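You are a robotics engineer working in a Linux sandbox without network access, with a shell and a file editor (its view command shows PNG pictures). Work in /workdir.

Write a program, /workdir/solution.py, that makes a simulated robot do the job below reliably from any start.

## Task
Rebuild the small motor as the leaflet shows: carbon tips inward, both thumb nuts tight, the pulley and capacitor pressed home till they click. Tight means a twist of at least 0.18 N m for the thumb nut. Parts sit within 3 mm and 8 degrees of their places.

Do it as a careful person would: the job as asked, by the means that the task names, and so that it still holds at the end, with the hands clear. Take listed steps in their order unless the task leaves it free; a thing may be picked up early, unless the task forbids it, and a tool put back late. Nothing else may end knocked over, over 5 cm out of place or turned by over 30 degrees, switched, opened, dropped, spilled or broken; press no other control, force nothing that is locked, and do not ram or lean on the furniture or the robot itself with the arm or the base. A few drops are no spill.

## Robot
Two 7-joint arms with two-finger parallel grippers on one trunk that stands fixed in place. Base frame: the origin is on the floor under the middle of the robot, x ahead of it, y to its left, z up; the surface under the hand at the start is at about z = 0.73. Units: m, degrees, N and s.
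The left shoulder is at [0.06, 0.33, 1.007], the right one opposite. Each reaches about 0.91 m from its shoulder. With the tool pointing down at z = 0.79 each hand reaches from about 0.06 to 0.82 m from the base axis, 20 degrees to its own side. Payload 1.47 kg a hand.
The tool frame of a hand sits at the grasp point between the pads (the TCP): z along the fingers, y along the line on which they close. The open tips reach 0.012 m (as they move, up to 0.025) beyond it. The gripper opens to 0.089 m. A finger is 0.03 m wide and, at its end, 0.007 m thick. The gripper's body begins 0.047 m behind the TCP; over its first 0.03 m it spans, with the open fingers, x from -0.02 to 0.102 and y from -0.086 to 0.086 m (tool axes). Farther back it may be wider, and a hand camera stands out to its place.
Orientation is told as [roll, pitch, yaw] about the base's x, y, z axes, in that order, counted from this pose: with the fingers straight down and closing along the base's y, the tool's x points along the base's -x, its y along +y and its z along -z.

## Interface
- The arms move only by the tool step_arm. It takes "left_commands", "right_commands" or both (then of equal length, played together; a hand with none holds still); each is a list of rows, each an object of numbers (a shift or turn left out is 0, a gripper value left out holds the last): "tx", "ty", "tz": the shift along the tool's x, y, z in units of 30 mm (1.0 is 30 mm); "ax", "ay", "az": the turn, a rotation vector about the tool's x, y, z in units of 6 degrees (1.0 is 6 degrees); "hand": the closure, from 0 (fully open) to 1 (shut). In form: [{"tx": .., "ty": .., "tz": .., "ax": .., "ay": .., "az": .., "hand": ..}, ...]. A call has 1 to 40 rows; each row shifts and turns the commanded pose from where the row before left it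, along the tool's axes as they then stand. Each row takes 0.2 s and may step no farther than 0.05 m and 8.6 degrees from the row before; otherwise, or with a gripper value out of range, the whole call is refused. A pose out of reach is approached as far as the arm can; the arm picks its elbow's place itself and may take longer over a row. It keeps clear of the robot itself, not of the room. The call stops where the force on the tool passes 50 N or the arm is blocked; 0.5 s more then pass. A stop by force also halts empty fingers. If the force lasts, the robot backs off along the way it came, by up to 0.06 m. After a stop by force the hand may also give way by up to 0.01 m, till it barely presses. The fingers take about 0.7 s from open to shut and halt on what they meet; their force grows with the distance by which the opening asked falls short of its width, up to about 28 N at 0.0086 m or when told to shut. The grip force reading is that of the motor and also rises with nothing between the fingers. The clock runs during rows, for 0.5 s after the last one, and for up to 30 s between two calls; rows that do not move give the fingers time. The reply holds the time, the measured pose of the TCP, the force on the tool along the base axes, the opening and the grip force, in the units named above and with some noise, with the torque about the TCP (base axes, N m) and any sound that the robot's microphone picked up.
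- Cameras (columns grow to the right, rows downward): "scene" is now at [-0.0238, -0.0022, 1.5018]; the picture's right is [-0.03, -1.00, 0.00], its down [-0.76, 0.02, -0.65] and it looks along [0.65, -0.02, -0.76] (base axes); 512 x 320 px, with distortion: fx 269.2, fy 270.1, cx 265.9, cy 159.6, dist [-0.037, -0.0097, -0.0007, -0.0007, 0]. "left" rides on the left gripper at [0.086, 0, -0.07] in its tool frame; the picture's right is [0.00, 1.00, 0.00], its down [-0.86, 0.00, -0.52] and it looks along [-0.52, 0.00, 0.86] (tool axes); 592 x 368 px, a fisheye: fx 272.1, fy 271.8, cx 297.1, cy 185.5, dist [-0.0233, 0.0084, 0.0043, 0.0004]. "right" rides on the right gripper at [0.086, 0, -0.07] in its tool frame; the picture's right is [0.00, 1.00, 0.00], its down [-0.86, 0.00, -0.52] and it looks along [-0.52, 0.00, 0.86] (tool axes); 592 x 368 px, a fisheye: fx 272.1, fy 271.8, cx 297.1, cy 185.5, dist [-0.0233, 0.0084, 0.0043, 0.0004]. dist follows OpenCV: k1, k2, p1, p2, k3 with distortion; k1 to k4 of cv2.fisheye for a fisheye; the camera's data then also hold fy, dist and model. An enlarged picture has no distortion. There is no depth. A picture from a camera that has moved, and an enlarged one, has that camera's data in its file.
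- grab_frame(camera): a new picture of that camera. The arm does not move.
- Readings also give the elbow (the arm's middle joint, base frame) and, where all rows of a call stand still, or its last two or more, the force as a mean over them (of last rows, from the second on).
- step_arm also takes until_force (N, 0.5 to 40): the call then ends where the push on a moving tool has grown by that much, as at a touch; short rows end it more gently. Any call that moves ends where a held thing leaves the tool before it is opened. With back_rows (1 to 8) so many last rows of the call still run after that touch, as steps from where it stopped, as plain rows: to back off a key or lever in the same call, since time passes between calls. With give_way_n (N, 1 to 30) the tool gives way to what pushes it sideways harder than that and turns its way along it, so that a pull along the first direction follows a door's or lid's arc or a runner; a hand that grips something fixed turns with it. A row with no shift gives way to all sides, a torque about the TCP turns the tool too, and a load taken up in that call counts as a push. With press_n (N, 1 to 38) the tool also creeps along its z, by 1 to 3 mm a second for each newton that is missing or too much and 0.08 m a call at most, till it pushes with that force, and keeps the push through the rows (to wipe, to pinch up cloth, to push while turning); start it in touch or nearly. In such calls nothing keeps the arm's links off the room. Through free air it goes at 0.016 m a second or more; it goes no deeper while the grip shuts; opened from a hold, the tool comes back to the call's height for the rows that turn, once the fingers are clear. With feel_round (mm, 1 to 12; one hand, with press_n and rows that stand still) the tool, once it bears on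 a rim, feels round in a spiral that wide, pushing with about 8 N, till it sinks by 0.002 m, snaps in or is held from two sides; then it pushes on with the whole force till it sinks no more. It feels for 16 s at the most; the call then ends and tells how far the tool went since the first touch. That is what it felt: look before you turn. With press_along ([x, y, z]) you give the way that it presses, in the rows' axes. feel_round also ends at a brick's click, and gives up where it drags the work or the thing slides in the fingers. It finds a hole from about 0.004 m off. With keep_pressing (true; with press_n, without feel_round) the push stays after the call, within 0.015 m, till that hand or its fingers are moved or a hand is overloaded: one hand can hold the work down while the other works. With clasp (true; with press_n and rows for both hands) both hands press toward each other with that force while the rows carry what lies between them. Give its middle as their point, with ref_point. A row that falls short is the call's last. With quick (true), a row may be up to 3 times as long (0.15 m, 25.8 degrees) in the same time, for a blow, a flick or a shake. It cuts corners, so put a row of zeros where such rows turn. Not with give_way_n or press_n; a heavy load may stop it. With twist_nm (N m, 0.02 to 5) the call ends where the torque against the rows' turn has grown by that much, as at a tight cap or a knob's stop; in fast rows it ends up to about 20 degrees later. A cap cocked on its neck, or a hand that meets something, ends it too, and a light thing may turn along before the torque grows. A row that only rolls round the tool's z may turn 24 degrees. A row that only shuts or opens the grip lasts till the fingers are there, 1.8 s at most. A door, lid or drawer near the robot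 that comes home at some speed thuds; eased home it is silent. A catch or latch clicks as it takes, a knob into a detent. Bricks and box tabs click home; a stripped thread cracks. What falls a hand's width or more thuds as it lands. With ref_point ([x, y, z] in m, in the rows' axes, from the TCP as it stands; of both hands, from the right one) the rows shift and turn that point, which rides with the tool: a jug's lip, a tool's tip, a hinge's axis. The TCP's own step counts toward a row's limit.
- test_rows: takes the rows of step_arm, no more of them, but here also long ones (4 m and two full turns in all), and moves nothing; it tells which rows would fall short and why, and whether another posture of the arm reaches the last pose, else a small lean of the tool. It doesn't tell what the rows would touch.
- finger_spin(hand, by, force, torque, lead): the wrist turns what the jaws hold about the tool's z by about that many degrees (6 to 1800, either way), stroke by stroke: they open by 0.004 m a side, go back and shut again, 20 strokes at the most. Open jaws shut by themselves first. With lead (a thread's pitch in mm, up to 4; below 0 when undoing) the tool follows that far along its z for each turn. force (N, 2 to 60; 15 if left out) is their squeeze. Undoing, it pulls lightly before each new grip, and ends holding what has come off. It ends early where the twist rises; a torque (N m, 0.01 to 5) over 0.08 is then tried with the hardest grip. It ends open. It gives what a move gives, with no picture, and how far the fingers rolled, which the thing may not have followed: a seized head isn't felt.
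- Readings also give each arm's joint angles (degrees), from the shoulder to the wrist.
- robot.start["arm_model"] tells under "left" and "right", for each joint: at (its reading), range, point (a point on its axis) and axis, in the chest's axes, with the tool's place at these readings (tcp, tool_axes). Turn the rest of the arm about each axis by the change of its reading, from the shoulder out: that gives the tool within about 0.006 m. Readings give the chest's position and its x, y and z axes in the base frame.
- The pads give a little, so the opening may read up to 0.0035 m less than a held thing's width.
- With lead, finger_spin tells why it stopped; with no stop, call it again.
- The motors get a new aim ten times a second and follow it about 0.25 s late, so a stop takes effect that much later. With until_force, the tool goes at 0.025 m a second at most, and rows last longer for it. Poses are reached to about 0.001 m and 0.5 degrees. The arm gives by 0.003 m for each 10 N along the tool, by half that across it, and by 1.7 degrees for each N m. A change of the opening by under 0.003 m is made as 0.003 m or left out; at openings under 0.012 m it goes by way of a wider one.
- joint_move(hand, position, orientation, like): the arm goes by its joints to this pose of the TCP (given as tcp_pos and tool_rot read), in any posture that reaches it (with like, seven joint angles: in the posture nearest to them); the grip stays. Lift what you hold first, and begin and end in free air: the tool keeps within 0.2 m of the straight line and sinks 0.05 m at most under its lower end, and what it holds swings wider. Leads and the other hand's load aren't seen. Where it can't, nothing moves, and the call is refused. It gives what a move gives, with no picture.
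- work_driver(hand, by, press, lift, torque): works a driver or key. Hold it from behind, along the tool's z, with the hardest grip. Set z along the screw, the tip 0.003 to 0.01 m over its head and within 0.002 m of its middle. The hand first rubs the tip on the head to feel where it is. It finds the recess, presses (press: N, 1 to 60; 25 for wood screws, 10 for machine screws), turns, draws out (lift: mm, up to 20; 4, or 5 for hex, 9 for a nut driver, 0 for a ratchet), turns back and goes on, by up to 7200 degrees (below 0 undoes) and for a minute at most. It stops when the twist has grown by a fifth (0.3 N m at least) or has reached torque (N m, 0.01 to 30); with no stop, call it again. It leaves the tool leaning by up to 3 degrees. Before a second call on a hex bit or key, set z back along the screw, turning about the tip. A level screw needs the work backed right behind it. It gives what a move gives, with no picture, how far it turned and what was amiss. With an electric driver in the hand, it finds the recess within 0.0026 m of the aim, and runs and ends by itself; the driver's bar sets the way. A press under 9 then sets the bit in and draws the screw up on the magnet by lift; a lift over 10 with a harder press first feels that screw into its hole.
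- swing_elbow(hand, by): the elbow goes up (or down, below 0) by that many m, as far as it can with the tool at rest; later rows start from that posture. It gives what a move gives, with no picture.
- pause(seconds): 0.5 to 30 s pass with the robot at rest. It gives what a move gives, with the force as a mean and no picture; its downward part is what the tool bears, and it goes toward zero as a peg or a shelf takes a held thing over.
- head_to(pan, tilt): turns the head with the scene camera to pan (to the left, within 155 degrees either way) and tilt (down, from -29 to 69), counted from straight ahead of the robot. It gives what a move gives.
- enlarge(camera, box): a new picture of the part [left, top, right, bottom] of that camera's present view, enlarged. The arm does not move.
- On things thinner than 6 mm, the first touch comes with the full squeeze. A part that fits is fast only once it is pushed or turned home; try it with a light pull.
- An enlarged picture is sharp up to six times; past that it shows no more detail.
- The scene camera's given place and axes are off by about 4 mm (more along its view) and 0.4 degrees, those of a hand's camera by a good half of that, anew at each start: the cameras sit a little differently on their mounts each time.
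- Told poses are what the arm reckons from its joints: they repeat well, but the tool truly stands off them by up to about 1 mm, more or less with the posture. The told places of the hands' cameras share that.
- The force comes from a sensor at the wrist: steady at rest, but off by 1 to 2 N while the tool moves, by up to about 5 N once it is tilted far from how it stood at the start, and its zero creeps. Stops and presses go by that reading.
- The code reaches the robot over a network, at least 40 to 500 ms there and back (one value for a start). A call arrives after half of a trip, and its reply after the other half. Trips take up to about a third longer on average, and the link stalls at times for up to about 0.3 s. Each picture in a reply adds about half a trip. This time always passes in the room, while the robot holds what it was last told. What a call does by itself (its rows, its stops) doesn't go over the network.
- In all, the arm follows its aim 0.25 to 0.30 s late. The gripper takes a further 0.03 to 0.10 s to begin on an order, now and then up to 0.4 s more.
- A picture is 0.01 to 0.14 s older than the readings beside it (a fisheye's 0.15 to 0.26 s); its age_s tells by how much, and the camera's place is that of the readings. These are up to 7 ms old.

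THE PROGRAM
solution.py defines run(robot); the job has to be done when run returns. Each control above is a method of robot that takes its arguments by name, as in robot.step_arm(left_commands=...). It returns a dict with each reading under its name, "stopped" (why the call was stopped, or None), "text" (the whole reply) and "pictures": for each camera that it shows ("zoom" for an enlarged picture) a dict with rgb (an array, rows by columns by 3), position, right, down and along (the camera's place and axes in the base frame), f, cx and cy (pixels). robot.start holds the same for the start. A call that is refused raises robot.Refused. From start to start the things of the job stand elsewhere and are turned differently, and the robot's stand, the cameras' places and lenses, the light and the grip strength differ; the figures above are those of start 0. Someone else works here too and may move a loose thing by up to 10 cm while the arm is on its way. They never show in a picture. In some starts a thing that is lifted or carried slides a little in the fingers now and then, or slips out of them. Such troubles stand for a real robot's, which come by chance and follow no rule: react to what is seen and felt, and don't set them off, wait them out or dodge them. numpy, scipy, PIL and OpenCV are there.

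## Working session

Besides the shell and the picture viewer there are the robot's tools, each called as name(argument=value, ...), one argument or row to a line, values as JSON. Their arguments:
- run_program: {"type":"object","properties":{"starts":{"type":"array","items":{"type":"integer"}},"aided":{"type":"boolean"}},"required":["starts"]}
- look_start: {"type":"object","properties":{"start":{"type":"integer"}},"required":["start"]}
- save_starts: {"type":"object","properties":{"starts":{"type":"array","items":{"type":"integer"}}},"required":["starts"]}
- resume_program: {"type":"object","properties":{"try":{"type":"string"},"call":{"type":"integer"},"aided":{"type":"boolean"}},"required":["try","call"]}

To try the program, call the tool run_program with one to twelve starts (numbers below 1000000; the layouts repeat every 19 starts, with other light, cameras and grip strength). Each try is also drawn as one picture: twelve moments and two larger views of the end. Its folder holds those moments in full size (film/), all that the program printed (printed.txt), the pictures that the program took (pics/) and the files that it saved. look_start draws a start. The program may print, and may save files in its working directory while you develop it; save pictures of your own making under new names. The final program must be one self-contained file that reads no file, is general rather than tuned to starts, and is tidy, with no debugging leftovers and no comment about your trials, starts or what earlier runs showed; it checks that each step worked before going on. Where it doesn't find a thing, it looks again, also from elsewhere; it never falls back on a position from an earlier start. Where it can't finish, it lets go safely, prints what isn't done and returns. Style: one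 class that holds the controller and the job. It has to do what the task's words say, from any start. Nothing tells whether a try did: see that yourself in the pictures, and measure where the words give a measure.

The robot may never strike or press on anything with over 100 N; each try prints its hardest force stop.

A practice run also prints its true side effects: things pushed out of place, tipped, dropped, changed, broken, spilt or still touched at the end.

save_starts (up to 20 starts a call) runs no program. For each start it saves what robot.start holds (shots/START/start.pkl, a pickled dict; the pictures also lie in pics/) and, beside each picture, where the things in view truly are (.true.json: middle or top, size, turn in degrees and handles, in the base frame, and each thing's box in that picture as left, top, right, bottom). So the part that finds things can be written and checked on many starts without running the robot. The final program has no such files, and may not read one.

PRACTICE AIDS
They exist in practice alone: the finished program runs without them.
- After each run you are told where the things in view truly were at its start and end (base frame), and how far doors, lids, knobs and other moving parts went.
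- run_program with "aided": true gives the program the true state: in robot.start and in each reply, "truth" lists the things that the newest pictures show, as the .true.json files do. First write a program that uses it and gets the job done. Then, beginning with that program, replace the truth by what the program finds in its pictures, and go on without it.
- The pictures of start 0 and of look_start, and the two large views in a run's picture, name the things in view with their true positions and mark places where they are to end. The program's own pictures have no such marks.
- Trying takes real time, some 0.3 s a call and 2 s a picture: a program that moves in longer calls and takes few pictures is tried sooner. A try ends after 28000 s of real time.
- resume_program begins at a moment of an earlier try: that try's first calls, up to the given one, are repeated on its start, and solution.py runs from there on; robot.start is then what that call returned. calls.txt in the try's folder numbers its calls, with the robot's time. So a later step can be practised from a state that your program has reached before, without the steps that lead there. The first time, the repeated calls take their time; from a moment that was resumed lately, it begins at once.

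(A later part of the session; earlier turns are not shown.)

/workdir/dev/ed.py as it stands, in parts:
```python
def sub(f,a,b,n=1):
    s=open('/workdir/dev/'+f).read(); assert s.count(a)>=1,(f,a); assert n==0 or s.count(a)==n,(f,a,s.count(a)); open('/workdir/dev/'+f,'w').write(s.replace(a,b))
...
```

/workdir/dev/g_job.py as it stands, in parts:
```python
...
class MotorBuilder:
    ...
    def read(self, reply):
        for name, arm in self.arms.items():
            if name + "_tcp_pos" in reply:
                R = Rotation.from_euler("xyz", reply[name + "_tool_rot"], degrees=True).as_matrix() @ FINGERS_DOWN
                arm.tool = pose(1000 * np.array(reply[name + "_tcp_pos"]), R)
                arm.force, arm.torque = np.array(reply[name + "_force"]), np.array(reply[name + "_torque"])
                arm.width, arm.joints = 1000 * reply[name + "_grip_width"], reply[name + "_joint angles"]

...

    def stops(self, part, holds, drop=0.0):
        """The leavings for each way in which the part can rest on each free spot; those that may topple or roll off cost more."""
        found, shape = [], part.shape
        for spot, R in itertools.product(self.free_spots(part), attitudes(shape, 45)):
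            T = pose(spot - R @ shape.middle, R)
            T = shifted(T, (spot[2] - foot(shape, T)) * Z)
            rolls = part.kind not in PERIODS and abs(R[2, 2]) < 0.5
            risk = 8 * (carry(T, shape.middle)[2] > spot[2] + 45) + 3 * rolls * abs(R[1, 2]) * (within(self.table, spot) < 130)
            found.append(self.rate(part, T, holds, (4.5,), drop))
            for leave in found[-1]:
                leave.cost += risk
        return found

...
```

```bash
cd /workdir; cat dev/f_plan.py
```

```text
# ---------------------------------------------------------------- the gripper and what it must clear

WIDEST = 88.9
CAMERA = pose((86, 0, -70), np.array([[0, -0.856, -0.517], [1, 0, 0], [0, -0.517, 0.856]]))
MARGINS = (1.5, 4, 9, 45)   # by how much the layers of a height map are widened


def fingertip(width):
    """How far the tips reach beyond the TCP at this opening."""
    return np.sqrt(55 ** 2 - (width / 2 - 9) ** 2) - 29.9


def gripper_boxes(width):
    """Boxes (x0, x1, y0, y1, z0, z1) round the fingers, their links, the body, the camera and the wrist."""
    y, tip = width / 2, fingertip(width)
    finger = [(-16, 16, y, y + 7, tip - 40, tip), (-10, 10, y, y + 13, tip - 40, tip - 8),
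              (-14, 14, y + 2, y + 17.5, tip - 52, tip - 38), (-8, 8, y + 8, y + 33, tip - 68, tip - 48),
              (-9, 9, y + 24, min(y + 57, 93), -76, tip - 56), (-14, 14, min(14, y + 4), max(26, y + 17), -76, tip - 44)]
    body = [(-23, 29, -53, 53, -70, -46), (-30, 34, -53, 53, -95, -70), (-39, 39, -53, 53, -160, -95),
            (-58, -33, -18, 18, -122, -82), (74, 109, -15, 15, -101, -64), (30, 55, -7, 7, -128, -101), (55, 90, -7, 7, -118, -87),
            (-52, 52, -52, 52, -280, -160)]
    return np.array(finger + [(x0, x1, -y1, -y0, z0, z1) for x0, x1, y0, y1, z0, z1 in finger] + body)


@functools.cache
def gripper_points(width):
    """Points on those faces of the gripper that can look downward: close-set on the fingers, wider apart on the rest."""
    boxes, fingers, rest = gripper_boxes(width), [], []
    for box in boxes:
        step, points = (4.5, fingers) if box[5] > -40 else (9, rest)
        axes = [np.linspace(a, b, int((b - a) / step + 0.99) + 1) for a, b in box.reshape(3, 2)]
        grid = np.array(list(itertools.product(*axes)))
        grid = grid[(grid[:, 2] == box[5]) | (grid[:, 0] == box[0]) | (grid[:, 0] == box[1])]
        points.append(grid[box_depth(boxes, grid) < 0.1])
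    return np.vstack(fingers), np.vstack(rest)


def box_depth(boxes, points):
    """How deep each point lies in the boxes."""
    return np.minimum(points[:, None] - boxes[:, 0::2], boxes[:, 1::2] - points[:, None]).min(2).max(1)


def finger_planes(tool, width):
    boxes = gripper_boxes(width - 1.6)[:13]
    return planes_at(tool, np.array([prism_planes(rectangle(*box[:4]), *box[4:]) for box in boxes]))


def height_map(things, middle, half, floor=TABLE, margins=MARGINS, cell=1.0):
    """The heights of the things, seen from above round the middle, in one layer for each margin."""
    size = int(2 * half / cell)
    origin = np.asarray(middle[:2]) - half
    heights = np.full((size, size), floor, np.float32)
    for thing in things:
        for planes, corners in zip(planes_at(thing.T, thing.shape.planes), thing.shape.corners):
            spread = (carry(thing.T, corners)[:, :2] - origin) / cell
            (i0, j0), (i1, j1) = (np.clip(bound, 0, size).astype(int) for bound in (spread.min(0), spread.max(0) + 1))
            xs, ys = origin[0] + cell * (np.arange(i0, i1) + 0.5), origin[1] + cell * (np.arange(j0, j1) + 0.5)
            rising = np.where(np.abs(planes[:, 2]) < 1e-4, 1e-4, planes[:, 2])
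            bounds = (planes[:, 3] - xs[:, None, None] * planes[:, 0] - ys[:, None] * planes[:, 1]) / rising
            top, bottom = bounds[..., rising > 0].min(2), bounds[..., rising < 0].max(2)
            heights[i0:i1, j0:j1] = np.maximum(heights[i0:i1, j0:j1], np.where(top > bottom, top, floor))
    layers = []
    for margin in margins:
        offsets = cell * np.arange(-int(margin / cell), int(margin / cell) + 1)
        round_off = np.hypot(offsets[:, None], offsets) <= (margin if margin < 20 else np.inf)
        layers.append(cv2.dilate(heights, round_off.astype(np.uint8)).ravel())
    return SimpleNamespace(origin=origin.astype(np.float32), size=size, cell=cell, layers=np.array(layers))


def height_at(ground, x, y, layers=0):
    i, j = (np.clip((u - start) / ground.cell, 0, ground.size - 1).astype(np.int32) for u, start in zip((x, y), ground.origin))
    return np.take(ground.layers[layers], i * ground.size + j, -1)


def sunk(ground, tools, points, layers=0):
    """How far the tool would have to rise, at each of these poses, for its points to clear the ground."""
    depths = []
    for some in np.array_split(np.asarray(tools, np.float32), len(tools) // 100 + 1):
        x, y, z = some[:, :3, :3].transpose(1, 0, 2) @ points.T.astype(np.float32) + some[:, :3, 3].T[..., None]
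        depths.append((height_at(ground, x, y, layers) - z).max(-1))
    return np.concatenate(depths, -1)


# ---------------------------------------------------------------- the arm's reach

LONGEST = 645               # from the shoulder to the wrist joint
SHORTEST = 200              # the same, seen from above


def posture(shoulder, tools):
    """For tool poses: the wrist joint's place, its distance from the shoulder, and the roll of the last joint."""
    along = tools[..., :3, 2]
    flange = tools[..., :3, 3] - 247 * along
    outward = unit((flange - shoulder) * (1, 1, 0))
    ahead = unit(np.cross(np.cross(outward, Z), along))
    wrist = flange - 76 * ahead
    roll = np.arctan2(np.sum(np.cross(tools[..., :3, 0], ahead) * along, -1), np.sum(ahead * tools[..., :3, 0], -1))
    return wrist, norm(wrist - shoulder), np.degrees(roll)


def tool_at(shoulder, position, along, roll):
    """The tool pose with this place, direction of the fingers and roll of the last joint."""
    outward = unit((position - 247 * along - shoulder) * (1, 1, 0))
    x = turn(along, -roll) @ unit(np.cross(np.cross(outward, Z), along))
    return pose(position, np.c_[x, np.cross(along, x), along])


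def easy_joints(shoulder, tool):
    """Roughly the joint angles with which the arm takes this pose with its elbow up and nothing twisted."""
    wrist, stretch, roll = posture(shoulder, tool)
    corner = lambda a, b, c: np.degrees(np.arccos(np.clip((a * a + b * b - c * c) / (2 * a * b), -1, 1)))
    side, out = np.sign(shoulder[1]), wrist - shoulder
    upper, elbow = angle_between(out, Z) - corner(298, stretch, 351) - 10, 202 - corner(298, 351, stretch)
    azimuth, lean = np.degrees([np.arctan2(out[1], out[0]), np.arctan2(tool[:2, 2] @ unit(out[:2]), -tool[2, 2])])
    return [float(angle) for angle in (-side * azimuth, upper, 0, elbow, 0, 180 - upper - elbow - lean, side * roll)]


def twisted(joints):
    """Whether the arm has drifted into a posture that shortens its reach or brings the elbow down."""
    return joints[1] > 80 or abs(joints[2]) > 75 or abs(joints[4]) > 100


def strain(shoulder, tools, rise=0.0):
    """How awkward these poses are for the arm, which must also get this much higher; infinite if out of reach."""
    wrist, stretch, roll = posture(shoulder, tools)
    stretch, out = np.maximum(stretch, norm(wrist + rise * Z - shoulder)), norm((wrist - shoulder)[..., :2])
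    cost = np.maximum(stretch - 590, 0) / 25 + np.maximum(320 - out, 0) / 50 + 0.8 * (roll / 150) ** 2
    return np.where((stretch < LONGEST) & (out > SHORTEST) & (wrist[..., 0] > shoulder[0]) & (np.abs(roll) < 158), cost, np.inf)


def within_reach(shoulder, tool):
    """The tool pose, drawn in towards the shoulder or pushed out from it as far as need be."""
    inward = unit((shoulder - tool[:3, 3]) * (1, 1, 0))
    for _ in range(6):
        wrist, stretch, _ = posture(shoulder, tool)
        tool = shifted(tool, inward * (max(stretch - LONGEST, 0) - max(SHORTEST - norm((wrist - shoulder)[:2]), 0)))
    return tool


def between(start, end, stride, swing=7.5):
    """Poses along the straight way from start to end, at most stride mm and swing degrees apart."""
    step = difference(end, start)
    count = int(max(norm(step[:3]) / stride, np.degrees(norm(step[3:])) / swing) + 0.999) or 1
    return [nudged(start, step * (k + 1) / count) for k in range(count)]


def rows_through(poses, opening):
    """The rows of step_arm that lead from the first pose through the others."""
    steps = [inverse(a) @ b for a, b in itertools.pairwise(poses)]
    numbers = [(*step[:3, 3] / 30, *rotvec(step[:3, :3]) / 6, np.clip(1 - opening / WIDEST, 0, 1)) for step in steps]
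    return [dict(zip(("tx", "ty", "tz", "ax", "ay", "az", "hand"), map(float, row))) for row in numbers]


# ---------------------------------------------------------------- grasps

def grip(closing, width, low, high, cost=0.0):
    """Two opposite faces, width apart; low and high are corners of the flat or line midway between them."""
    axes = [np.linspace(a, b, int(abs(b - a) / 1.5) + 1) for a, b in zip(low, high)]
    return SimpleNamespace(closing=np.array(closing, float), width=width, cost=cost, points=np.array(list(itertools.product(*axes))))


GRIPS = {
    "bearing": [grip(Y, 30, (0, 0, 0.5), (0, 0, 8.5))],
    "plate": [grip(X, 22, (0, s * 24, 0), (0, s * 45, 5)) for s in (1, -1)]
             + [grip(Y, 22, (s * 24, 0, 0), (s * 49, 0, 5), 1.5) for s in (1, -1)],
    "holder": [grip(X, 12, (0, -11.5, 0.5), (0, 11.5, 14.5)), grip(Y, 30.2, (-3.5, 3.1, 7), (3.5, 3.1, 12), 1.0),
               grip(Z, 16.5, (-5, -11, 8.25), (5, -5, 8.25), 1.0), grip(Z, 14.5, (-5.5, 0, 7.4), (5.5, 11.5, 7.4), 1.0)],
    "sleeve": [grip(Y, 14, (0, 0, 1), (0, 0, 29)), grip(Z, 30, (-5, -5, 15), (5, 5, 15), 1.0)],
    "stator": [grip(Y, 58, (-23, 0, 11), (23, 0, 35)), grip(Z, 24, (30, -8, 23), (46, 8, 23), 4.0)],
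    "rotor": [grip(Y, 10, (0, 0, 94), (0, 0, 140)), grip(Y, 39, (0, 0, 51), (0, 0, 75))],
    "fan": [grip(Y, 54, (0, 0, 0), (0, 0, 10))],
    "bracket": [grip(Y, 44, (-12, 0, 0), (12, 0, 8))] + [grip(turn(Z, a) @ X, 39.8, (0, 0, 8), (0, 0, 13), 1.0) for a in range(0, 180, 30)],
    "washer": [grip(Y, 20, (0, 0, 0), (0, 0, 2))],
    "nut": [grip(Y, 25.6, (0, 0, 6), (0, 0, 15.5)), grip(Z, 16, (-5, -5, 8), (5, 5, 8), 1.0)],
    "capacitor": [grip(Y, 24, (0, 0, 1), (0, 0, 38.5)), grip(Z, 42, (-7, -7, 21), (7, 7, 21), 1.0)],
    "pulley": [grip(Y, 30, (0, 0, 5.5), (0, 0, 20)), grip(Z, 20, (-6, -6, 10), (6, 6, 10), 1.0)],
}
# After how many degrees about its axis a part is as good as before, and the height of those that are alike both ways up.
PERIODS = {"plate": 180, "holder": 360, "stator": 180, "bracket": 180}
REVERSIBLE = {"bearing": 9, "sleeve": 30, "stator": 46, "washer": 2}
REGRASP = 5.0               # the cost of setting a part down to take it anew


def twins(kind, T, step=15):
    """All poses in which the part is the same as at T; of a round one, the first has its y level."""
    if kind not in PERIODS and norm(T[:2, 2]) > 0.05:
        level = unit(np.cross(Z, T[:3, 2]))
        T = pose(T[:3, 3], np.c_[np.cross(level, T[:3, 2]), level, T[:3, 2]])
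    ways = [T] + ([T @ pose(REVERSIBLE[kind] * Z, turn(Y, 180))] if kind in REVERSIBLE else [])
    return np.array([way @ pose(R=turn(Z, a)) for way in ways for a in range(0, 360, PERIODS.get(kind, step))])


@functools.cache
def grasps(kind):
    """All sound ways to hold the part: the tool's pose in the part's frame, the opening, and a cost."""
    found, skin = [], thinned(SHAPES[kind].skin, 600)
    for faces in GRIPS[kind]:
        tip, boxes = fingertip(faces.width), gripper_boxes(faces.width + 1.2)[[0, 2, 6, 8, 12]]
        middle, extent = faces.points.mean(0), norm(np.ptp(faces.points, axis=0))
        endwise, keyed = abs(faces.closing[2]) > 0.5, kind in PERIODS
        leans = (0,) if endwise and not keyed else range(-90, 91, 15) if kind in REVERSIBLE else range(-180, 180, 15)
        for side, lean in itertools.product((1, -1) if keyed or endwise else (1,), leans):
            along = turn(faces.closing, lean) @ (X if endwise else -Z)
            R = np.c_[np.cross(side * faces.closing, along), side * faces.closing, along]
            flat = (faces.points - middle) @ R
            offsets = (0, -10, 10) if lean % 90 == 0 or keyed else (0, -6, 6, -9.5, 9.5, -13, 13)
            for offset, bite in itertools.product(offsets, (1.3, 2.4, 3.5, 4.5, 6, 7.5, 10, 14, 20, 28)):
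                x, behind = flat[:, 0] + offset, flat[:, 2].min() + bite - flat[:, 2]
                inward = np.minimum(15.5 - np.abs(x), np.minimum(behind - 1, 38 - behind))
                held = inward > 0
                if inward.max() < (0.2 if kind == "washer" else 2.4) or bite > np.ptp(flat[:, 2]) + 5:
                    continue
                span = norm(np.ptp(flat[held], axis=0))
                T = pose(middle + R @ (-offset, 0, flat[:, 2].min() + bite - tip), R)
                if span < min(0.3 * extent, 6) or box_depth(boxes, carry(inverse(T), skin)).max() > 0:
                    continue
                weak = 3 * max(0, 1 - inward.max() / 6) + 2 * max(0, 2.4 - inward.max()) + 2.5 * max(0, 1 - span / min(extent, 22))
                cost = faces.cost + weak + 0.03 * abs(offset)
                found.append(SimpleNamespace(T=T, width=faces.width, cost=cost, pivot=faces.points[held].mean(0)))
    return found


def rate_poses(tools, width, slack, ground, own, drop=0.0):
    """Costs of tool poses for taking or leaving a part, and how far above its place the part must be let go."""
    lean, roll = np.degrees(np.arcsin(np.clip(tools[:, 2, :2], -1, 1))).T
    cost = 0.7 * (lean / 45) ** 2 + 0.6 * np.maximum(-lean / 45, 0) + (roll / 20) ** 2
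    cost[(tools[:, 2, 2] > -0.2) | (np.abs(roll) > 42)] = np.inf
    lift, live = np.zeros(len(tools)), np.isfinite(cost)
    tips = np.array([(x, y * width / 2, fingertip(width)) for x in (-16, 16) for y in (-1, 1)], np.float32)
    live[live] = sunk(ground, tools[live], tips) < drop - 0.6
    (opened, rest), (closed, links) = gripper_points(round(width + 2 * slack)), gripper_points(round(width))
    live[live] = sunk(own, tools[live], np.vstack([opened, rest[rest[:, 2] > -80]])) < 0
    depths = np.maximum(sunk(ground, tools[live], np.vstack([opened, closed]), [0, 1, 2]),
                        sunk(ground, tools[live], np.unique(np.vstack([rest, links]), axis=0), [1, 1, 2]))
    lift[live] = np.maximum(depths[0] + 0.6, 0)
    tight = np.clip(depths[1:] - lift[live], 0, 3) / 3
    cost[live] += np.where(lift[live] <= drop, 0.3 * lift[live] + 1.6 * tight[0] + 0.5 * tight[1], np.inf)
    return np.where(live, cost, np.inf), lift


def rate_grasps(kind, T, holds, things, shoulders, slacks, drop, rise, misses):
    """For each hand and each way to hold the part, the best tool pose with the part at T among the things.

    The open pads pass the part by the first of the slacks that will do; poses like the misses cost more."""
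    shape, alike = SHAPES[kind], twins(kind, T)
    middle = carry(T, shape.middle)
    ground = height_map(things, middle, 330)
    own = height_map([SimpleNamespace(shape=shape, T=T)], middle, shape.radius + 8, 0.0, (1.5,))
    tools = alike @ np.array([hold.T for hold in holds])[:, None]
    widths = np.array([hold.width for hold in holds])[:, None]
    strains = {}
    for name, shoulder in shoulders.items():
        x, y, z = np.moveaxis(posture(shoulder, tools)[0], -1, 0)
        strains[name] = np.where(height_at(ground, x, y, 3) < z - 60, strain(shoulder, tools, rise), np.inf)
    near = np.isfinite(np.min(list(strains.values()), 0))
    costs, (lifts, openings) = np.full(near.shape, np.inf), np.zeros((2, *near.shape))
    for width, (rank, slack) in itertools.product(np.unique(widths), enumerate(slacks)):
        chosen = near & (widths == width) & np.isinf(costs)
        costs[chosen], lifts[chosen] = rate_poses(tools[chosen], width, slack, ground, own, drop)
        costs[chosen] += 0.7 * rank
        openings[chosen] = min(width + 2 * slack, WIDEST)
    for miss in misses:
        costs += 2.0 * (np.abs(tools[..., :3, 1] @ miss[:3, 1]) > 0.9) * (tools[..., :3, 2] @ miss[:3, 2] > 0.95)
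    totals = {name: costs + strains[name] for name in shoulders}
    return [SimpleNamespace(cost=total[i, k], tool=tools[i, k], part=alike[k], lift=lifts[i, k], hold=holds[i], hand=name,
                            opening=openings[i, k], final=False)
            for name, total in totals.items() for i, k in enumerate(total.argmin(1))]


def best_pair(takes, leaves):
    """The cost, taking and leaving of the best pair with the same hand and hold."""
    return min(((a.cost + b.cost + a.hold.cost, a, b) for a, b in zip(takes, leaves)), key=lambda pair: pair[0])


def detours(stops, leaves):
    """For each hand and hold, the best leaving at one of the stops, with all that is then still to do in its cost."""
    costs = np.array([[option.cost for option in stop] for stop in stops])
    holding, onward = np.array([leave.hold.cost for leave in leaves]), np.array([leave.cost for leave in leaves])
    for _ in range(3):
        totals = costs + (costs + holding + onward).min(1)[:, None] + REGRASP
        onward = np.minimum(onward, totals.min(0))
    return [SimpleNamespace(**{**vars(stops[k][i]), "cost": totals[k, i]}) for i, k in enumerate(totals.argmin(0))]


def spins_true(hold):
    """Whether a nut in this hold turns about the tool's axis, with the fingertips clear of the bearing beside it."""
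    return hold.T[2, 2] < -0.99 and norm(hold.T[:2, 3] + 20 * hold.T[:2, 2]) < 3 and hold.T[2, 3] - fingertip(hold.width) > 8.5
```

```bash
cd /workdir; cat dev/e_find.py; cat dev/z_dev.py; cat /tmp/t9.py; cat dev/mk.py dev/ed.py dev/off.py dev/lg.sh
```

```text
# ---------------------------------------------------------------- finding things

def paint_map(view, paint):
    """For each pixel, how surely it shows this paint and not the table or a board."""
    if paint not in view.cache:
        if "tones" not in view.cache:
            view.cache["tones"] = (tones(blurred(view, 0.7)) - view.tint).astype(np.float32)
        likeness = {name: np.exp(-0.5 * np.sum(((view.cache["tones"] - COLOURS[name][0]) / COLOURS[name][1]) ** 2, -1))
                    for name in {paint, "green", "wood"}}
        view.cache[paint] = (likeness[paint] / (sum(likeness.values()) + 0.1)).astype(np.float32)
    return view.cache[paint]


def edge_field(view, sigma):
    """The direction of the edges near each pixel, as a vector at twice their angle."""
    image = blurred(view, 0.7)
    gx, gy = (cv2.Sobel(image, cv2.CV_32F, *order) / 8 / (norm(image)[..., None] + 60) for order in ((1, 0), (0, 1)))
    field = np.dstack([np.sum(gx * gx - gy * gy, 2), np.sum(2 * gx * gy, 2), np.sum(gx * gx + gy * gy, 2)])
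    field = cv2.GaussianBlur(field / np.sqrt(field[..., 2:] + 1e-5), (0, 0), sigma)
    return field[..., :2] / (field[..., 2:] + 0.015)


def thinned(values, most):
    return values[np.linspace(0, len(values) - 1, most).astype(int)] if len(values) > most else values


def seen_spots(shape, T, view):
    """Pixels and paints of the shape's surface as the view should show it, each paint weighed by its area."""
    eye = carry(inverse(T), view.T[:3, 3])
    facing = np.sum(unit(eye - shape.spots) * shape.spot_normals, 1)
    chosen = thinned(np.flatnonzero(facing > 0.2), 120)
    chosen = chosen[~hidden(shape.spots[chosen], eye, shape.planes)]
    world = carry(T, shape.spots[chosen])
    pixels, paints = project(view, world)[0], shape.paints[chosen]
    shown = in_frame(view, pixels, 0) & ~hidden(world, view.T[:3, 3], view.blockers)
    weights = facing[chosen][shown] / np.sqrt(np.bincount(paints[shown], facing[chosen][shown])[paints[shown]])
    return pixels[shown], paints[shown], weights / max(weights.sum(), 1e-6)


def colour_match(shape, T, view):
    pixels, paints, weights = seen_spots(shape, T, view)
    columns, rows = np.round(pixels).astype(int).T
    return float(sum(paint_map(view, PAINTS[k])[rows, columns] @ (weights * (paints == k)) for k in set(paints)))


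def spill(shape, T, view):
    """How much the shape's telling paint goes on beyond its outline, as it wouldn't round the real thing."""
    pixels, depth = project(view, carry(T, thinned(shape.skin, 300)))
    mask = np.zeros(view.rgb.shape[:2], np.uint8)
    cv2.fillConvexPoly(mask, cv2.convexHull(np.round(pixels).astype(np.int32)), 1)
    away = cv2.distanceTransform(1 - mask, cv2.DIST_L2, 3) * depth.mean() / view.f
    ring = np.argwhere((away > 2) & (away < 5))
    if not len(ring):
        return 0.0
    ring = thinned(ring, 150)
    shown = ~hidden(view.T[:3, 3] + ray(view, ring[:, ::-1]) * (depth.max() + 60), view.T[:3, 3], view.blockers)
    return float(np.mean(paint_map(view, shape.mark)[tuple(ring.T)] * shown))


def attitudes(shape, step=7.5):
    """The rotations in which the shape may rest on a level top."""
    return [turn(Z, yaw) @ R for R, period in shape.rests for yaw in np.arange(0, max(period, 1), step)]


def foot(shape, T):
    """The height of the shape's lowest point."""
    return carry(T, shape.skin)[:, 2].min()


def tipped(R, yaws=(-12, 0, 12)):
    """R and the rotations near it in which a part leans on an edge, a peg or another part."""
    return [R] + [turn(turn(Z, way) @ X, tilt) @ turn(Z, yaw) @ R for tilt in (13, 28) for way in range(0, 360, 45) for yaw in yaws]


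def grain_for(shape):
    return float(max(np.clip(shape.radius / 22, 0.7, 1.8), shape.radius / 45))


def match_templates(shape, view, point, level, spread, rotations, keep=3):
    """The poses within spread of the point, resting at this level, whose outlines and colours suit the view best."""
    grain = grain_for(shape)
    crop = cropped(view, point, 1.25 * shape.radius + spread + 4, grain)
    size, reach = len(crop.rgb), int(spread / grain)
    field = edge_field(crop, 1.1).reshape(-1, 2)
    field = field[:, 0] + 1j * field[:, 1]
    steps = np.array(list(itertools.product(range(-reach, reach + 1), repeat=2)))
    steps = steps[norm(steps) <= reach + 0.5]
    index = lambda pixels: np.clip(np.round(pixels).astype(int) @ (1, size) + (steps @ (1, size))[:, None], 0, size * size - 1)
    middle, found = np.full(2, (size - 1) / 2), []
    for R in rotations:
        height = level - np.min((shape.skin - shape.middle) @ R[2])
        T = pose(on_level(crop, middle, height) - R @ shape.middle, R)
        points, tangents, shown = seen_edges(shape, T, crop, 260)
        if shown.sum() < 10:
            continue
        world = carry(T, points[shown])
        normals = image_normals(crop, world, tangents[shown] @ R.T)[0] @ (1, 1j)
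        scores = (field[index(project(crop, world)[0])] @ np.conj(normals ** 2).astype(np.complex64)).real / (len(world) + 8)
        pixels, paints, weights = seen_spots(shape, T, crop)
        for k in set(paints):
            scores += 0.6 * paint_map(crop, PAINTS[k]).ravel()[index(pixels[paints == k])] @ weights[paints == k]
        best = scores.argmax()
        found.append((scores[best], pose(on_level(crop, middle + steps[best], height) - R @ shape.middle, R)))
    chosen = []
    for _, T in sorted(found, key=lambda entry: -entry[0]):
        if len(chosen) < keep and all(norm(difference(T, other)[3:]) > 0.3 for other in chosen):
            chosen.append(T)
    return chosen


def blobs(shape, view, level):
    """Where the shape's telling paint stands out in the view: points at this level, the strongest first."""
    scale = view.f / norm(on_level(view, view.centre, level) - view.T[:3, 3])
    paint = paint_map(view, shape.mark)
    sigma = max(1.0, 0.4 * min(shape.radius, 35) * scale)
    gathered = cv2.GaussianBlur(paint, (0, 0), sigma) - cv2.GaussianBlur(paint, (0, 0), 2.5 * sigma)
    rows, columns = np.nonzero((gathered == ndimage.maximum_filter(gathered, int(3 * sigma) | 1)) & (gathered > 0.08))
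    return on_level(view, np.c_[columns, rows][np.argsort(-gathered[rows, columns])], level)


def judge(shape, T, view):
    """How well the view bears out this pose: about 1 for a clear match, under 0.7 for none."""
    crop = cropped(view, carry(T, shape.middle), 1.25 * shape.radius + 6, 0.7 * grain_for(shape))
    points, tangents, shown = seen_edges(shape, T, crop)
    world = carry(T, points[shown])
    inside = in_frame(view, project(view, world)[0])
    if inside.sum() < 10:
        return 0.0
    normals = image_normals(crop, world, tangents[shown] @ T[:3, :3].T)[0] @ (1, 1j)
    field = sample(edge_field(crop, 0.9), project(crop, world)[0][:, None])[:, 0] @ (1, 1j)
    edges = np.sum((field * np.conj(normals ** 2)).real * inside) / (len(world) + 8)
    return float(edges + 0.6 * colour_match(shape, T, crop) - (0.6 * spill(shape, T, crop) if shape.mark else 0))


def settle(shape, T, view, prior):
    """A matched template drawn onto the picture's edges, and its score."""
    grain = grain_for(shape)
    crop = cropped(view, carry(T, shape.middle), 1.25 * shape.radius + 10, 0.5 * grain)
    T = fit_pose(shape, T, [crop], (2.5 * grain, 1.5 * grain, grain), prior).T
    return judge(shape, T, view), T


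def still_there(shape, T, view):
    """Whether the view bears out the shape where it was found before."""
    middle = carry(T, shape.middle)
    if not in_frame(view, project(view, middle)[0]):
        return False
    score, now = settle(shape, T, view, belief((3, 3, 1), 3))
    return score > 0.75 and norm(carry(now, shape.middle) - middle) < 5


def table_outline(view, level):
    """The corners of the table top, which shows as the largest field of green and wood."""
    mask = (paint_map(view, "green") + paint_map(view, "wood") > 0.6).astype(np.uint8)
    _, labels, stats, _ = cv2.connectedComponentsWithStats(cv2.morphologyEx(mask, cv2.MORPH_OPEN, np.ones((3, 3))))
    green = np.bincount(labels.ravel(), (paint_map(view, "green") > 0.6).ravel())
    pixels = np.argwhere(np.isin(labels, 1 + np.flatnonzero(green[1:] > 0.1 * green[1:].max())))[:, ::-1]
    return cv2.boxPoints(cv2.minAreaRect(on_level(view, pixels, level)[:, :2].astype(np.float32)))


def find_fixtures(view, level):
    """The poses of the two boards, the base between them and the leaflet behind it; None where one doesn't show."""
    mask = cv2.morphologyEx((paint_map(view, "wood") > 0.5).astype(np.uint8), cv2.MORPH_OPEN, np.ones((5, 5)))
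    _, _, stats, middles = cv2.connectedComponentsWithStats(mask)
    table = table_outline(view, level)
    middles = [p for p in on_level(view, middles[1 + np.argsort(-stats[1:, 4])], level) if within(table, p) > 60][:2]
    if len(middles) < 2:
        return None
    left, right = sorted(middles, key=lambda p: -p[1])
    facing = [turn(Z, yaw) for yaw in np.arange(-135, -44, 3)]
    searches = {"left board": (left, 60, facing), "right board": (right, 60, facing),
                "base": ((left + right) / 2 + 40 * Z, 130, [turn(Z, yaw) for yaw in range(0, 360, 6)]),
                "leaflet": ((left + right) / 2 + (320, 0, 130), 260, [R @ turn(Z, 90) @ turn(X, 90) for R in facing])}
    found = {}
    for name, (point, spread, rotations) in searches.items():
        starts = match_templates(SHAPES[name], view, point, level, spread, rotations, 2)
        found[name] = max((settle(SHAPES[name], T, view, belief((15, 15, 0.5), 0.1, 5)) for T in starts), key=lambda entry: entry[0])
    return found


def within(polygon, point):
    """How far inside the polygon the point lies, seen from above."""
    return cv2.pointPolygonTest(np.asarray(polygon, np.float32), (float(point[0]), float(point[1])), True)


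def find_kind(shape, view, level_at, allowed):
    """Scores and poses of all that could be this part; level_at gives the height of the ground, allowed sifts places."""
    found, tried = [], []
    lift = min(shape.middle[2], 60 if shape.radius > 60 else 35)
    for seed in blobs(shape, view, level_at(on_level(view, view.centre, TABLE)) + lift):
        if len(tried) >= 14 or not allowed(seed) or any(norm(seed - other) < 0.5 * shape.radius for other in tried):
            continue
        tried.append(seed)
        for T in match_templates(shape, view, seed, level_at(seed), 0.6 * shape.radius + 3, attitudes(shape), 2):
            score, T = settle(shape, T, view, belief((8, 8, 1), 6, 8))
            if allowed(carry(T, shape.middle)):
                found.append((score, T))
    return found


def same_place(shape, T, other_shape, other_T, eye):
    """Whether two finds are two readings of one thing: they lie in one another, or in one line of sight."""
    middle, other = carry(T, shape.middle), carry(other_T, other_shape.middle)
    if norm(middle - other) > shape.radius + other_shape.radius + 10:
        return False
    inside = depth_in(planes_at(other_T, other_shape.planes), carry(T, thinned(shape.skin, 100))).max(1) > -0.5
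    aside = norm(np.cross(unit(middle - eye), other - middle))
    return inside.mean() > 0.35 or aside < 0.55 * min(shape.radius, other_shape.radius)


def sharp_fit(shape, T, view, prior, anchor=None, reaches=(2.0, 1.2, 0.7, 0.45)):
    """A pose fitted to a close view, with a score that counts colours and edges alike."""
    middle = carry(T, shape.middle)
    crop = cropped(view, middle, 1.25 * shape.radius + 8, max(shape.radius / 170, project(view, middle)[1] / view.f))
    fit = fit_pose(shape, T, [crop], reaches, prior, anchor)
    fit.score = 0.6 * judge(shape, fit.T, view) + 0.6 * fit.support
    return fit


def explained(shape, T, view):
    """The length (mm) of the picture's edges that the shape accounts for in this pose."""
    grain = 0.35 * grain_for(shape)
    crop = cropped(view, carry(T, shape.middle), 1.25 * shape.radius + 4, grain)
    ridges = cv2.Canny(np.uint8(110 * np.log1p(np.clip(blurred(crop, 1.0), 0, 255) / 30)), 14, 28, L2gradient=True)
    points, tangents, shown = seen_edges(shape, T, crop)
    ends = project(crop, carry(T, points[shown, None] + tangents[shown, None] * [[-1.2], [1.2]]))[0]
    mask = cv2.polylines(np.zeros_like(ridges), np.round(ends).astype(np.int32), False, 1, 3)
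    return grain * np.count_nonzero(ridges * mask)


def best_reading(shape, fits, view):
    """Of several fits to one thing, that which suits the view and leaves the least of it unexplained."""
    lengths = np.array([explained(shape, fit.T, view) for fit in fits])
    return fits[np.argmax([fit.score for fit in fits] + 0.8 * lengths / max(lengths.max(), 1))]


def locate(shape, view, point, level, spread):
    """The best fit of the shape within spread of the point in a close view; or None."""
    starts = match_templates(shape, view, point, level, spread, attitudes(shape), 4)
    for T in list(starts):
        turned = any(period for R, period in shape.rests if angle_between(R[2], T[2, :3]) < 45)
        starts += match_templates(shape, view, carry(T, shape.middle), level, 5, tipped(T[:3, :3], (-12, 0, 12) if turned else (0,)), 2)
    settled = sorted((settle(shape, T, view, belief(6, 12)) for T in starts), key=lambda entry: -entry[0])
    fits = [sharp_fit(shape, T, view, belief(6, 12)) for _, T in settled[:4]]
    if not fits:
        return None
    T = best_reading(shape, fits, view).T
    fits.append(sharp_fit(shape, levelled(shape, T, np.inf), view, belief(6, 3)))
    for axis in (X, Y, Z):
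        other_end = match_templates(shape, view, carry(T, shape.middle), foot(shape, T), 7, [T[:3, :3] @ turn(axis, 180)], 1)
        fits += [sharp_fit(shape, start, view, belief(6, 12)) for start in other_end]
    return best_reading(shape, fits, view)


def sight_spread(view, point, across, along):
    """The covariance of a point seen from the view; across is in mm, along a share of the distance."""
    sight = (point - view.T[:3, 3]) * along
    return np.outer(sight, sight) + across ** 2 * np.eye(3)


def trusted(shape, fit, view, along):
    """The information of a fit about the shape's middle, less what small errors of the shape and the camera spoil."""
    lever = np.eye(6)
    lever[:3, 3:] = np.cross(np.eye(3), fit.T[:3, :3] @ shape.middle).T
    spread = lever @ np.linalg.inv(fit.information) @ lever.T + np.diag([0, 0, 0, 1, 1, 1]) * (0.2 / shape.radius) ** 2
    spread[:3, :3] += sight_spread(view, carry(fit.T, shape.middle), 0.1, along)
    return np.linalg.inv(spread)


def follow_up(shape, T, view, spread):
    """The best fit of the shape in a close view, given its pose to within spread and a few degrees."""
    refine = lambda start: sharp_fit(shape, start, view, belief(6, 2.5), reaches=(2.5, 2.0, 1.2, 0.7, 0.45))
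    fits = [refine(T)]
    for rise in (0, 5, -5, 10, -10):
        starts = match_templates(shape, view, carry(T, shape.middle) + rise * Z, foot(shape, T) + rise, spread, [T[:3, :3]], 1)
        fits += [refine(start) for start in starts]
        if max(fit.support for fit in fits) > 0.8:
            break
    return max(fits, key=lambda fit: fit.score)


def fit_held(shape, T, view, pinch):
    """The best fit of a part that may have swung or slid between the pads; pinch is their frame, with y across them."""
    moved = lambda swing, slide=0: shifted(pinch @ pose(R=turn(Y, swing)) @ inverse(pinch) @ T, -slide * Z)
    refine = lambda start, play: sharp_fit(shape, start, view, belief_about(pinch, start, (3, 0.8, 3), (0.8, play, 0.8)),
                                           reaches=(2.5, 2, 1.2, 0.7, 0.45))
    best = refine(T, 1.0)
    merit = lambda fit: fit.score + fit.support
    if best.support < 0.88:
        best = max([best] + [refine(moved(*move), 3) for move in itertools.product((0, -1.5, 1.5, -5, 5), (0, 3, 6))], key=merit)
    if best.support < 0.65:
        rotations = [moved(swing)[:3, :3] for swing in range(-36, 37, 4)]
        starts = match_templates(shape, view, carry(T, shape.middle), foot(shape, T), 0.3 * shape.radius + 6, rotations)
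        best = max([best] + [refine(start, 5) for start in starts], key=merit)
    return best


def sits_at(shape, T, view):
    """Whether the view shows the part seated at T, and not above it, askew or not at all."""
    rises = (0, 3, 6)
    fits = [sharp_fit(shape, shifted(T, rise * Z), view, belief((0.4, 0.4, 2.5), 2.5)) for rise in rises]
    fit = max(fits, key=lambda fit: fit.score - 0.025 * abs(fit.T[2, 3] - T[2, 3]))
    return fit.score > 0.72 and fit.T[2, 3] - T[2, 3] < 2.8 and angle_between(fit.T[:3, 2], T[:3, 2]) < 5


def levelled(shape, T, most=1.2):
    """T set exactly as the shape rests on a level top, if that moves its rim by so many mm at most."""
    ups = [R[2] for R, _ in shape.rests] + [Z, -Z]
    if any(period == ROUND for _, period in shape.rests):
        ups.append(unit(T[2, :3] * (1, 1, 0) + 1e-9))
    up = min(ups, key=lambda way: angle_between(way, T[2, :3]))
    if np.radians(angle_between(up, T[2, :3])) * shape.radius > most:
        return T
    middle = carry(T, shape.middle)
    return pose(middle, aligning(T[:3, :3] @ up, Z)) @ pose(-middle) @ T


# ======== dev only
import pickle, time, traceback, sys, base64, zlib
_LOG = open("log.txt", "w")
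_N = [0, 0.0, 0]; _TF = open("truth.pkl", "wb")
def L(*a):
    _LOG.write("[%d %.0f] " % (_N[0], _N[1]) + " ".join(str(np.round(x, 2)) if isinstance(x, (np.ndarray, float, np.floating)) else str(x) for x in a) + "\n"); _LOG.flush()
np.set_printoptions(suppress=True, linewidth=200)
def _pd(T):
    return "%s z%s yaw%.1f" % (np.round(T[:3, 3], 1), np.round(T[:3, 2], 3), np.degrees(np.arctan2(T[1, 0], T[0, 0])))
def _slim(o):
    if isinstance(o, SimpleNamespace):
        if hasattr(o, "planes"): return ("SHAPE", [k for k, v in SHAPES.items() if v is o][0])
        return SimpleNamespace(**{k: (v.astype(np.uint8) if k == "rgb" else {} if k == "cache" else _slim(v)) for k, v in vars(o).items()})
    if isinstance(o, dict): return {k: _slim(v) for k, v in o.items()}
    if isinstance(o, list): return [_slim(v) for v in o]
    return o
def _fat(o):
    if isinstance(o, tuple) and len(o) == 2 and isinstance(o[0], str) and o[0] == "SHAPE": return SHAPES[o[1]]
    if isinstance(o, SimpleNamespace): return SimpleNamespace(**{k: v.astype(np.float32) if k == "rgb" else _fat(v) for k, v in vars(o).items()})
    if isinstance(o, dict): return {k: _fat(v) for k, v in o.items()}
    if isinstance(o, list): return [_fat(v) for v in o]
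    return o
def _state(b): return _slim({k: v for k, v in vars(b).items() if k != "robot"})
_call = MotorBuilder.call
def call(self, control, **a):
    r = _call(self, control, **a); _N[0] += 1; _N[1] = r.get("t", _N[1])
    if r.get("truth"): _TR[0] = r["truth"]; pickle.dump((_N[0], r["truth"]), _TF); _TF.flush()
    if control == "enlarge": return r
    h = a.get("hand") or ("left" if "left_commands" in a else "right" if "right_commands" in a else None)
    arm = self.arms.get(h); extra = {k: v for k, v in a.items() if "commands" not in k and k != "hand"}
    snd = [l for l in r["text"].split("\n") if not l.startswith(("left_", "right_", "t:", "chest", "head", "truth")) and "joints allow" not in l]
    if control == "finger_spin": snd.append(str(r.get("fingers rolled")))
    if arm is None: L(control, extra, snd)
    else: L(" ", control[:6], h[0], len(a.get(h + "_commands", [])), extra or "", np.round(arm.tool[:3, 3], 1), "F", np.round(arm.force, 1), "M", arm.torque, "w%.1f j%.0f,%.0f" % (arm.width, arm.joints[2], arm.joints[6]), *[l.replace("the force on the tool changed by as much as was asked; the commanded pose now lies on the row's line, as far along as the tool got", "FORCE") for l in snd if l.strip()])
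    return r
MotorBuilder.call = call
_drive = MotorBuilder.drive
def drive(self, arm, poses, **o):
    r = _drive(self, arm, poses, **o); d = difference(arm.tool, poses[-1])
    if norm(d[:3]) > 0.9 or norm(d[3:]) > 0.006: L("     off", np.round(d[:3], 1), np.round(np.degrees(d[3:]), 1))
    return r
MotorBuilder.drive = drive
_zoom = MotorBuilder.zoom
def zoom(self, camera, box, mount):
    v = _zoom(self, camera, box, mount); v.n = _N[0]
    st = _state(self); st.pop("head", None)
    pickle.dump((_slim(v), st, sys._getframe(2).f_code.co_name, camera), open("v%03d.pkl" % v.n, "wb")); L("  view", camera, np.round(box), sys._getframe(2).f_code.co_name)
    return v
MotorBuilder.zoom = zoom
_sharp = sharp_fit
def sharp_fit(shape, T, view, *a, **k):
    f = _sharp(shape, T, view, *a, **k); who = sys._getframe(1).f_code.co_name
    if who not in ("locate", "<listcomp>", "<lambda>", "follow_up", "calibrate_hand", "calibrate_head"):
        d = difference(f.T, T); L("    fit", who, [k for k, v in SHAPES.items() if v is shape][0], "sup%.2f sc%.2f" % (f.support, f.score), _pd(f.T), "d", np.round(d[:3], 1), np.round(np.degrees(d[3:]), 1))
    return f
def _wrap(name, after):
    f = getattr(MotorBuilder, name)
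    def g(self, *a, **k):
        t0 = time.process_time(); r = f(self, *a, **k); after(self, r, time.process_time() - t0, *a); return r
    setattr(MotorBuilder, name, g)
def _gd(o):
    t = o.tool; return "yaw%.0f lean%.0f roll%.0f c%.1f l%.1f" % (np.degrees(np.arctan2(t[1, 1], t[0, 1])) - 90, np.degrees(np.arcsin(t[2, 0])), np.degrees(np.arcsin(t[2, 1])), o.cost, o.lift)
def _md(m): return "%s %s" % (np.round(m[:3, 3], 2), np.round(rotvec(m[:3, :3]), 2))
_wrap("plan", lambda s, r, t, part, *a: r[2] is None or L("    plan", part.kind, "%.1f" % r[0], r[1].hand, "w", r[1].hold.width, np.round(r[1].hold.T[:3, 3]), _gd(r[1]), "|", _gd(r[2]), "" if getattr(r[2], "final", 0) else "STAGE"))
_wrap("note", lambda s, r, t, part, *a: L("    note", part.kind, "sc%.2f" % part.score, np.round(middle_of(part), 1), "z%s" % np.round(part.T[:3, 2], 2), _tr(part)))
_wrap("calibrate_hand", lambda s, r, t, arm: L("MOUNT", arm.name, _md(arm.mount), "base", _pd(s.base.T)))
_wrap("calibrate_head", lambda s, r, t, v: L("MOUNT head", _md(s.head_mount), *[k + " " + _pd(f.T) for k, f in s.fixtures.items()]))
_wrap("find_parts", lambda s, r, t, *a: L("PARTS %.0fs" % t, *["%s %.2f %s up%.1f;" % (p.kind, p.score, np.round(middle_of(p)).astype(int), p.T[2, 2]) for p in s.loose if p.kind in a[1]]))
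_TR = [[]]
_NM = {'ball bearing':'bearing','brush plate':'plate','brush holder':'holder','spacer sleeve':'sleeve','small stator':'stator','wound rotor':'rotor','cooling fan':'fan','bearing bracket':'bracket','thumb nut':'nut'}
def _tr(part):
    c = [t for t in _TR[0] if _NM.get(t["name"], t["name"]) == part.kind and "centre" in t]
    if not c: return ""
    t = min(c, key=lambda t: norm(1000 * np.array(t["centre"]) - middle_of(part)))
    return "ERR%s tilt %.1f/%s" % (np.round(middle_of(part) - 1000 * np.array(t["centre"]), 1), angle_between(part.T[:3, 2], Z), t.get("tilt"))
def _sight(s, r, t, arm):
    p = arm.load; c = pose(p.shape.middle); d = difference(p.grip @ c, p.taken @ c); L("    sight", p.kind, np.round(d[:3], 1), np.round(np.degrees(d[3:]), 1), _tr(p))
_wrap("sight", _sight)
_held = fit_held
def fit_held(*a):
    f = _held(*a); L("    held sup%.2f sc%.2f" % (f.support, f.score)); return f
_wrap("lower", lambda s, r, t, arm, seat, place, end, free: L("    SHORT %.1f gate %.1f end %.1f dF" % (r, place.gates[0], end), np.round(arm.force - free, 1)))
_wrap("free_spots", lambda s, r, t, *a: L("    spots", *[np.round(p) for p in r]))
_sits = sits_at
def sits_at(shape, T, view):
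    r = _sits(shape, T, view); L("    SITS", r); return r
_locate = locate
def locate(*a):
    f = _locate(*a); f and (f.score < 0.9) and L("    locate sc%.2f sup%.2f" % (f.score, f.support)); return f
_follow = follow_up
def follow_up(*a):
    f = _follow(*a); (f.score < 0.9) and L("    follow sc%.2f sup%.2f" % (f.score, f.support)); return f
def _guard(name):
    f = getattr(MotorBuilder, name)
    def g(self, *a):
        k = len(self.built)
        if name != "prepare":
            L("==== STEP", k, KINDS[k], "call", _N[0], name if name != "fit" else "")
            self._recover = name == "recover"
            pickle.dump((_N[0], _state(self)), open("state%02d%s.pkl" % (k, "_%d" % _N[0] if self.setbacks else ""), "wb"))
            if k >= UNTIL: raise KeyboardInterrupt
        try: return f(self, *a)
        except RuntimeError: raise
        except Exception: L("!!!! ERROR", traceback.format_exc()); print(traceback.format_exc()[-500:]); raise
    setattr(MotorBuilder, name, g)
for _name in ("fit", "recover", "prepare"): _guard(_name)
_RuntimeError = RuntimeError
class RuntimeError(_RuntimeError):
    def __init__(self, m): super().__init__(m); L("!!!! SETBACK", m); print("[%d] %s" % (_N[0], m))
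def run(robot):
    b = MotorBuilder(robot)
    try:
        if STATES:
            here = np.r_[b.arms["left"].tool[:3, 3], b.arms["right"].tool[:3, 3]]
            sts = [pickle.loads(zlib.decompress(base64.b64decode(s))) for s in STATES]
            n, st = min(sts, key=lambda s: norm(here - np.r_[s[1]["arms"]["left"].tool[:3, 3], s[1]["arms"]["right"].tool[:3, 3]]))
            vars(b).update(_fat(st)); b.read(robot.start); _N[0] = n; b.prepared = True
            if st.get("_recover"): b.recover()
        if "experiment" in globals(): experiment(b)
        else: b.run()
    except KeyboardInterrupt: pass
    except Exception: L(traceback.format_exc()); print(traceback.format_exc()[-600:])
    pickle.dump((_N[0], _state(b)), open("state_end.pkl", "wb"))
    print("built", len(b.built), "t", _N[1], "calls", _N[0], "cpu %.0f" % time.process_time())
exec(open('/workdir/dev/off.py').read())
def L(*a): pass
run=sys.argv[1]
for k in map(int,sys.argv[2:]):
    b=state(run,0); place=LEAFLET[k]
    b.built=[thing(q.kind,b.base.T@q.local) for q in LEAFLET[:k]]
    early=set(KINDS[:k])-set(KINDS[k:]); b.loose=[q for q in b.loose if q.kind not in early]
    p=[q for q in b.loose if q.kind==place.kind][0]; t0=time.process_time()
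    holds=grasps(p.kind); leaves=b.rate_place(p,place,holds); t1=time.process_time(); D=detours(b.stops(p,holds),leaves); t2=time.process_time()
    lv=min(leaves,key=lambda o:o.cost+o.hold.cost)
    spot=b.free_spots(p)[0]; out=[]
    for R,_ in p.shape.rests:
        row=[]
        for yaw in (0,50,100,200):
            R2=turn(Z,yaw)@R; T=pose(spot-R2@p.shape.middle,R2); T=shifted(T,(spot[2]-foot(p.shape,T))*Z); takes=b.rate(p,T,holds)
            row.append('%.0f/%.0f'%(best_pair(takes,leaves)[0],best_pair(takes,D)[0]))
        out.append(' '.join(row))
    print(k,p.kind,len(holds),'%.1fs %.0fs'%(t1-t0,t2-t1),_gd(lv),' | '.join(out),flush=True)
# usage: mk.py final | mk.py dev UNTIL [state.pkl ...] [exp.py]
import sys,zlib,base64
D='/workdir/dev/'
head='"""Rebuilds the small motor as its leaflet shows. Lengths are in mm and angles in degrees, unless said otherwise."""\n'
s=head+'\n\n'.join(open(D+f+'.py').read() for f in 'a_geom b_shapes c_vision d_parts e_find f_plan g_job'.split())
if sys.argv[1]=='dev':
    s+=open(D+'z_dev.py').read()+'UNTIL=%s\nSTATES=%r\n'%(sys.argv[2],[base64.b64encode(zlib.compress(open(f,'rb').read())).decode() for f in sys.argv[3:] if f.endswith('.pkl')])
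    for f in sys.argv[3:]:
        if f.endswith('.py'): s+=open(f).read()
compile(s,'s','exec'); open('/workdir/solution.py','w').write(s); print(len(s.split('\n')),'lines')
def sub(f,a,b,n=1):
    s=open('/workdir/dev/'+f).read(); assert s.count(a)>=1,(f,a); assert n==0 or s.count(a)==n,(f,a,s.count(a)); open('/workdir/dev/'+f,'w').write(s.replace(a,b))
def redo(f,start,end,new):
    s=open('/workdir/dev/'+f).read(); i=s.index(start); j=s.index(end,i+1) if end else len(s); open('/workdir/dev/'+f,'w').write(s[:i]+new+s[j:])
# offline helper: loads the dev build without running; state(), view()
import os,sys,glob,time
os.chdir('/tmp')
_D='/workdir/dev/'
for _f in 'dv a_geom b_shapes c_vision d_parts e_find f_plan g_job z_dev'.split(): exec(compile(open(_D+_f+'.py').read(),_f,'exec'),globals())
UNTIL=99
def L(*a): print(*[np.round(x,2) if isinstance(x,(np.ndarray,float)) else x for x in a])
def _b(st):
    b=MotorBuilder.__new__(MotorBuilder); vars(b).update(dict(setbacks=0,misses=[],doubts=[],clicked=False)); vars(b).update(_fat(st))
    for p in b.loose: p.detours=None
    return b
def state(run,k):
    return _b(pickle.load(open('/workdir/runs/%s/state%s.pkl'%(run,'%02d'%k if isinstance(k,int) else k),'rb'))[1])
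def view(run,n):
    v,st,who,cam=pickle.load(open('/workdir/runs/%s/v%03d.pkl'%(run,n),'rb')); v=_fat(v); b=_b(st); v.who=who; v.cam=cam
    if cam in b.arms: v.fingers=finger_planes(b.arms[cam].tool,b.arms[cam].width)
    return v,b
def views(run,who=None):
    out=[]
    for f in sorted(glob.glob('/workdir/runs/%s/v[0-9]*.pkl'%run),key=lambda f:int(os.path.basename(f)[1:-4])):
        n=int(os.path.basename(f)[1:-4])
        if who is None or pickle.load(open(f,'rb'))[2] in who: out.append(n)
    return out
def truth_log(run):
    out={}; f=open('/workdir/runs/%s/truth.pkl'%run,'rb')
    while True:
        try: n,T=pickle.load(f); out[n]=T
        except EOFError: return out
def true_of(TL,n,kind,c):
    ts=[t for t in TL.get(n,[]) if _NM.get(t['name'],t['name'])==kind]
    t=min(ts,key=lambda t:norm(1000*np.array(t['centre'])-c)) if ts else None
    return (1000*np.array(t['centre']),t['tilt']) if t and norm(1000*np.array(t['centre'])-c)<15 else (None,None)
#!/bin/bash
# lg.sh RUN [from-step [to-step]] : compact log without plain moves
awk -v a=${2:-0} -v b=${3:-99} '/==== STEP/{k=$5} (k=="" && a==0)||(k!="" && k>=a && k<=b)' /workdir/runs/$1/log.txt | grep -av "fit fit_base\|fit sits_at\|joint_ \|  view \|   off \|^  File\|^    \(self\|return\|~\|else\|raise\)\|^  *[~^]" | awk '!/step_a [lr] [0-9]+  \[/ || /stopped|reach|sound|heard/' | awk '/ plan /{p=$0;next} /==== STEP/{p=""} /until_force/&&p{print p;p=""} {print}' | sed 's/  */ /g; s/M \[[^]]*\]//; s/\[ /[/g' | cut -c1-${W:-210}
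```

```bash
cd /workdir; cat > /tmp/e.py <<'EOF'
exec(open('/workdir/dev/ed.py').read())
sub('f_plan.py','if span < min(0.3 * extent, 6) or box_depth','if span < min(0.3 * extent, 6) * (extent > 3) or box_depth')
sub('g_job.py','''    def stops(self, part, holds, drop=0.0):
        """The leavings for each way in which the part can rest on each free spot; those that may topple or roll off cost more."""''','''    def stops(self, part, holds, drop=9.0):
        """The leavings for each way in which the part can rest on each free spot; those that may topple or roll off cost more."""''')
EOF
python /tmp/e.py; grep -a -h "left the tool" runs/020_start*/log.txt | cut -c1-250; sed -n '/^def detours/,/^def spins/p' dev/f_plan.py | head -5; python /tmp/t9.py 020_start1 12 15 2>&1 | tail -4
```

```text
[139 403]   step_a l 30  [552.6 188.  937.9] F [0.1 0.3 0. ] M [-0.04  0.02  0.  ] w2.3 j17,-40 heard: thud stopped in row 10 (left hand): the held thing left the tool; the commanded pose is now the measured one
[385 944]   step_a r 16  [ 605.6 -129.7  934.7] F [-0.8 -0.3 -0.1] M [ 0.04 -0.11 -0.02] w15.6 j14,-8 heard: thud stopped in row 11 (right hand): the held thing left the tool; the commanded pose is now the measured one
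[274 813]   step_a r 19  [ 663.8 -278.2  999. ] F [-0.4  0.2 -0.1] M [-0.04 -0.11  0.  ] w0.0 j22,6 stopped in row 4 (right hand): the held thing left the tool; the commanded pose is now the measured one
def detours(stops, leaves):
    """For each hand and hold, the best leaving at one of the stops, with all that is then still to do in its cost."""
    costs = np.array([[option.cost for option in stop] for stop in stops])
    holding, onward = np.array([leave.hold.cost for leave in leaves]), np.array([leave.cost for leave in leaves])
    for _ in range(3):
12 washer 375 0.4s 1s yaw-240 lean15 roll0 c2.0 l4.7 11/19 11/19 11/19 11/19
15 nut 606 0.5s 8s yaw-135 lean-0 roll-0 c1.3 l0.0 3/8 3/8 3/8 3/8 | inf/23 inf/23 inf/23 inf/23 | inf/18 inf/12 inf/12 inf/12
```

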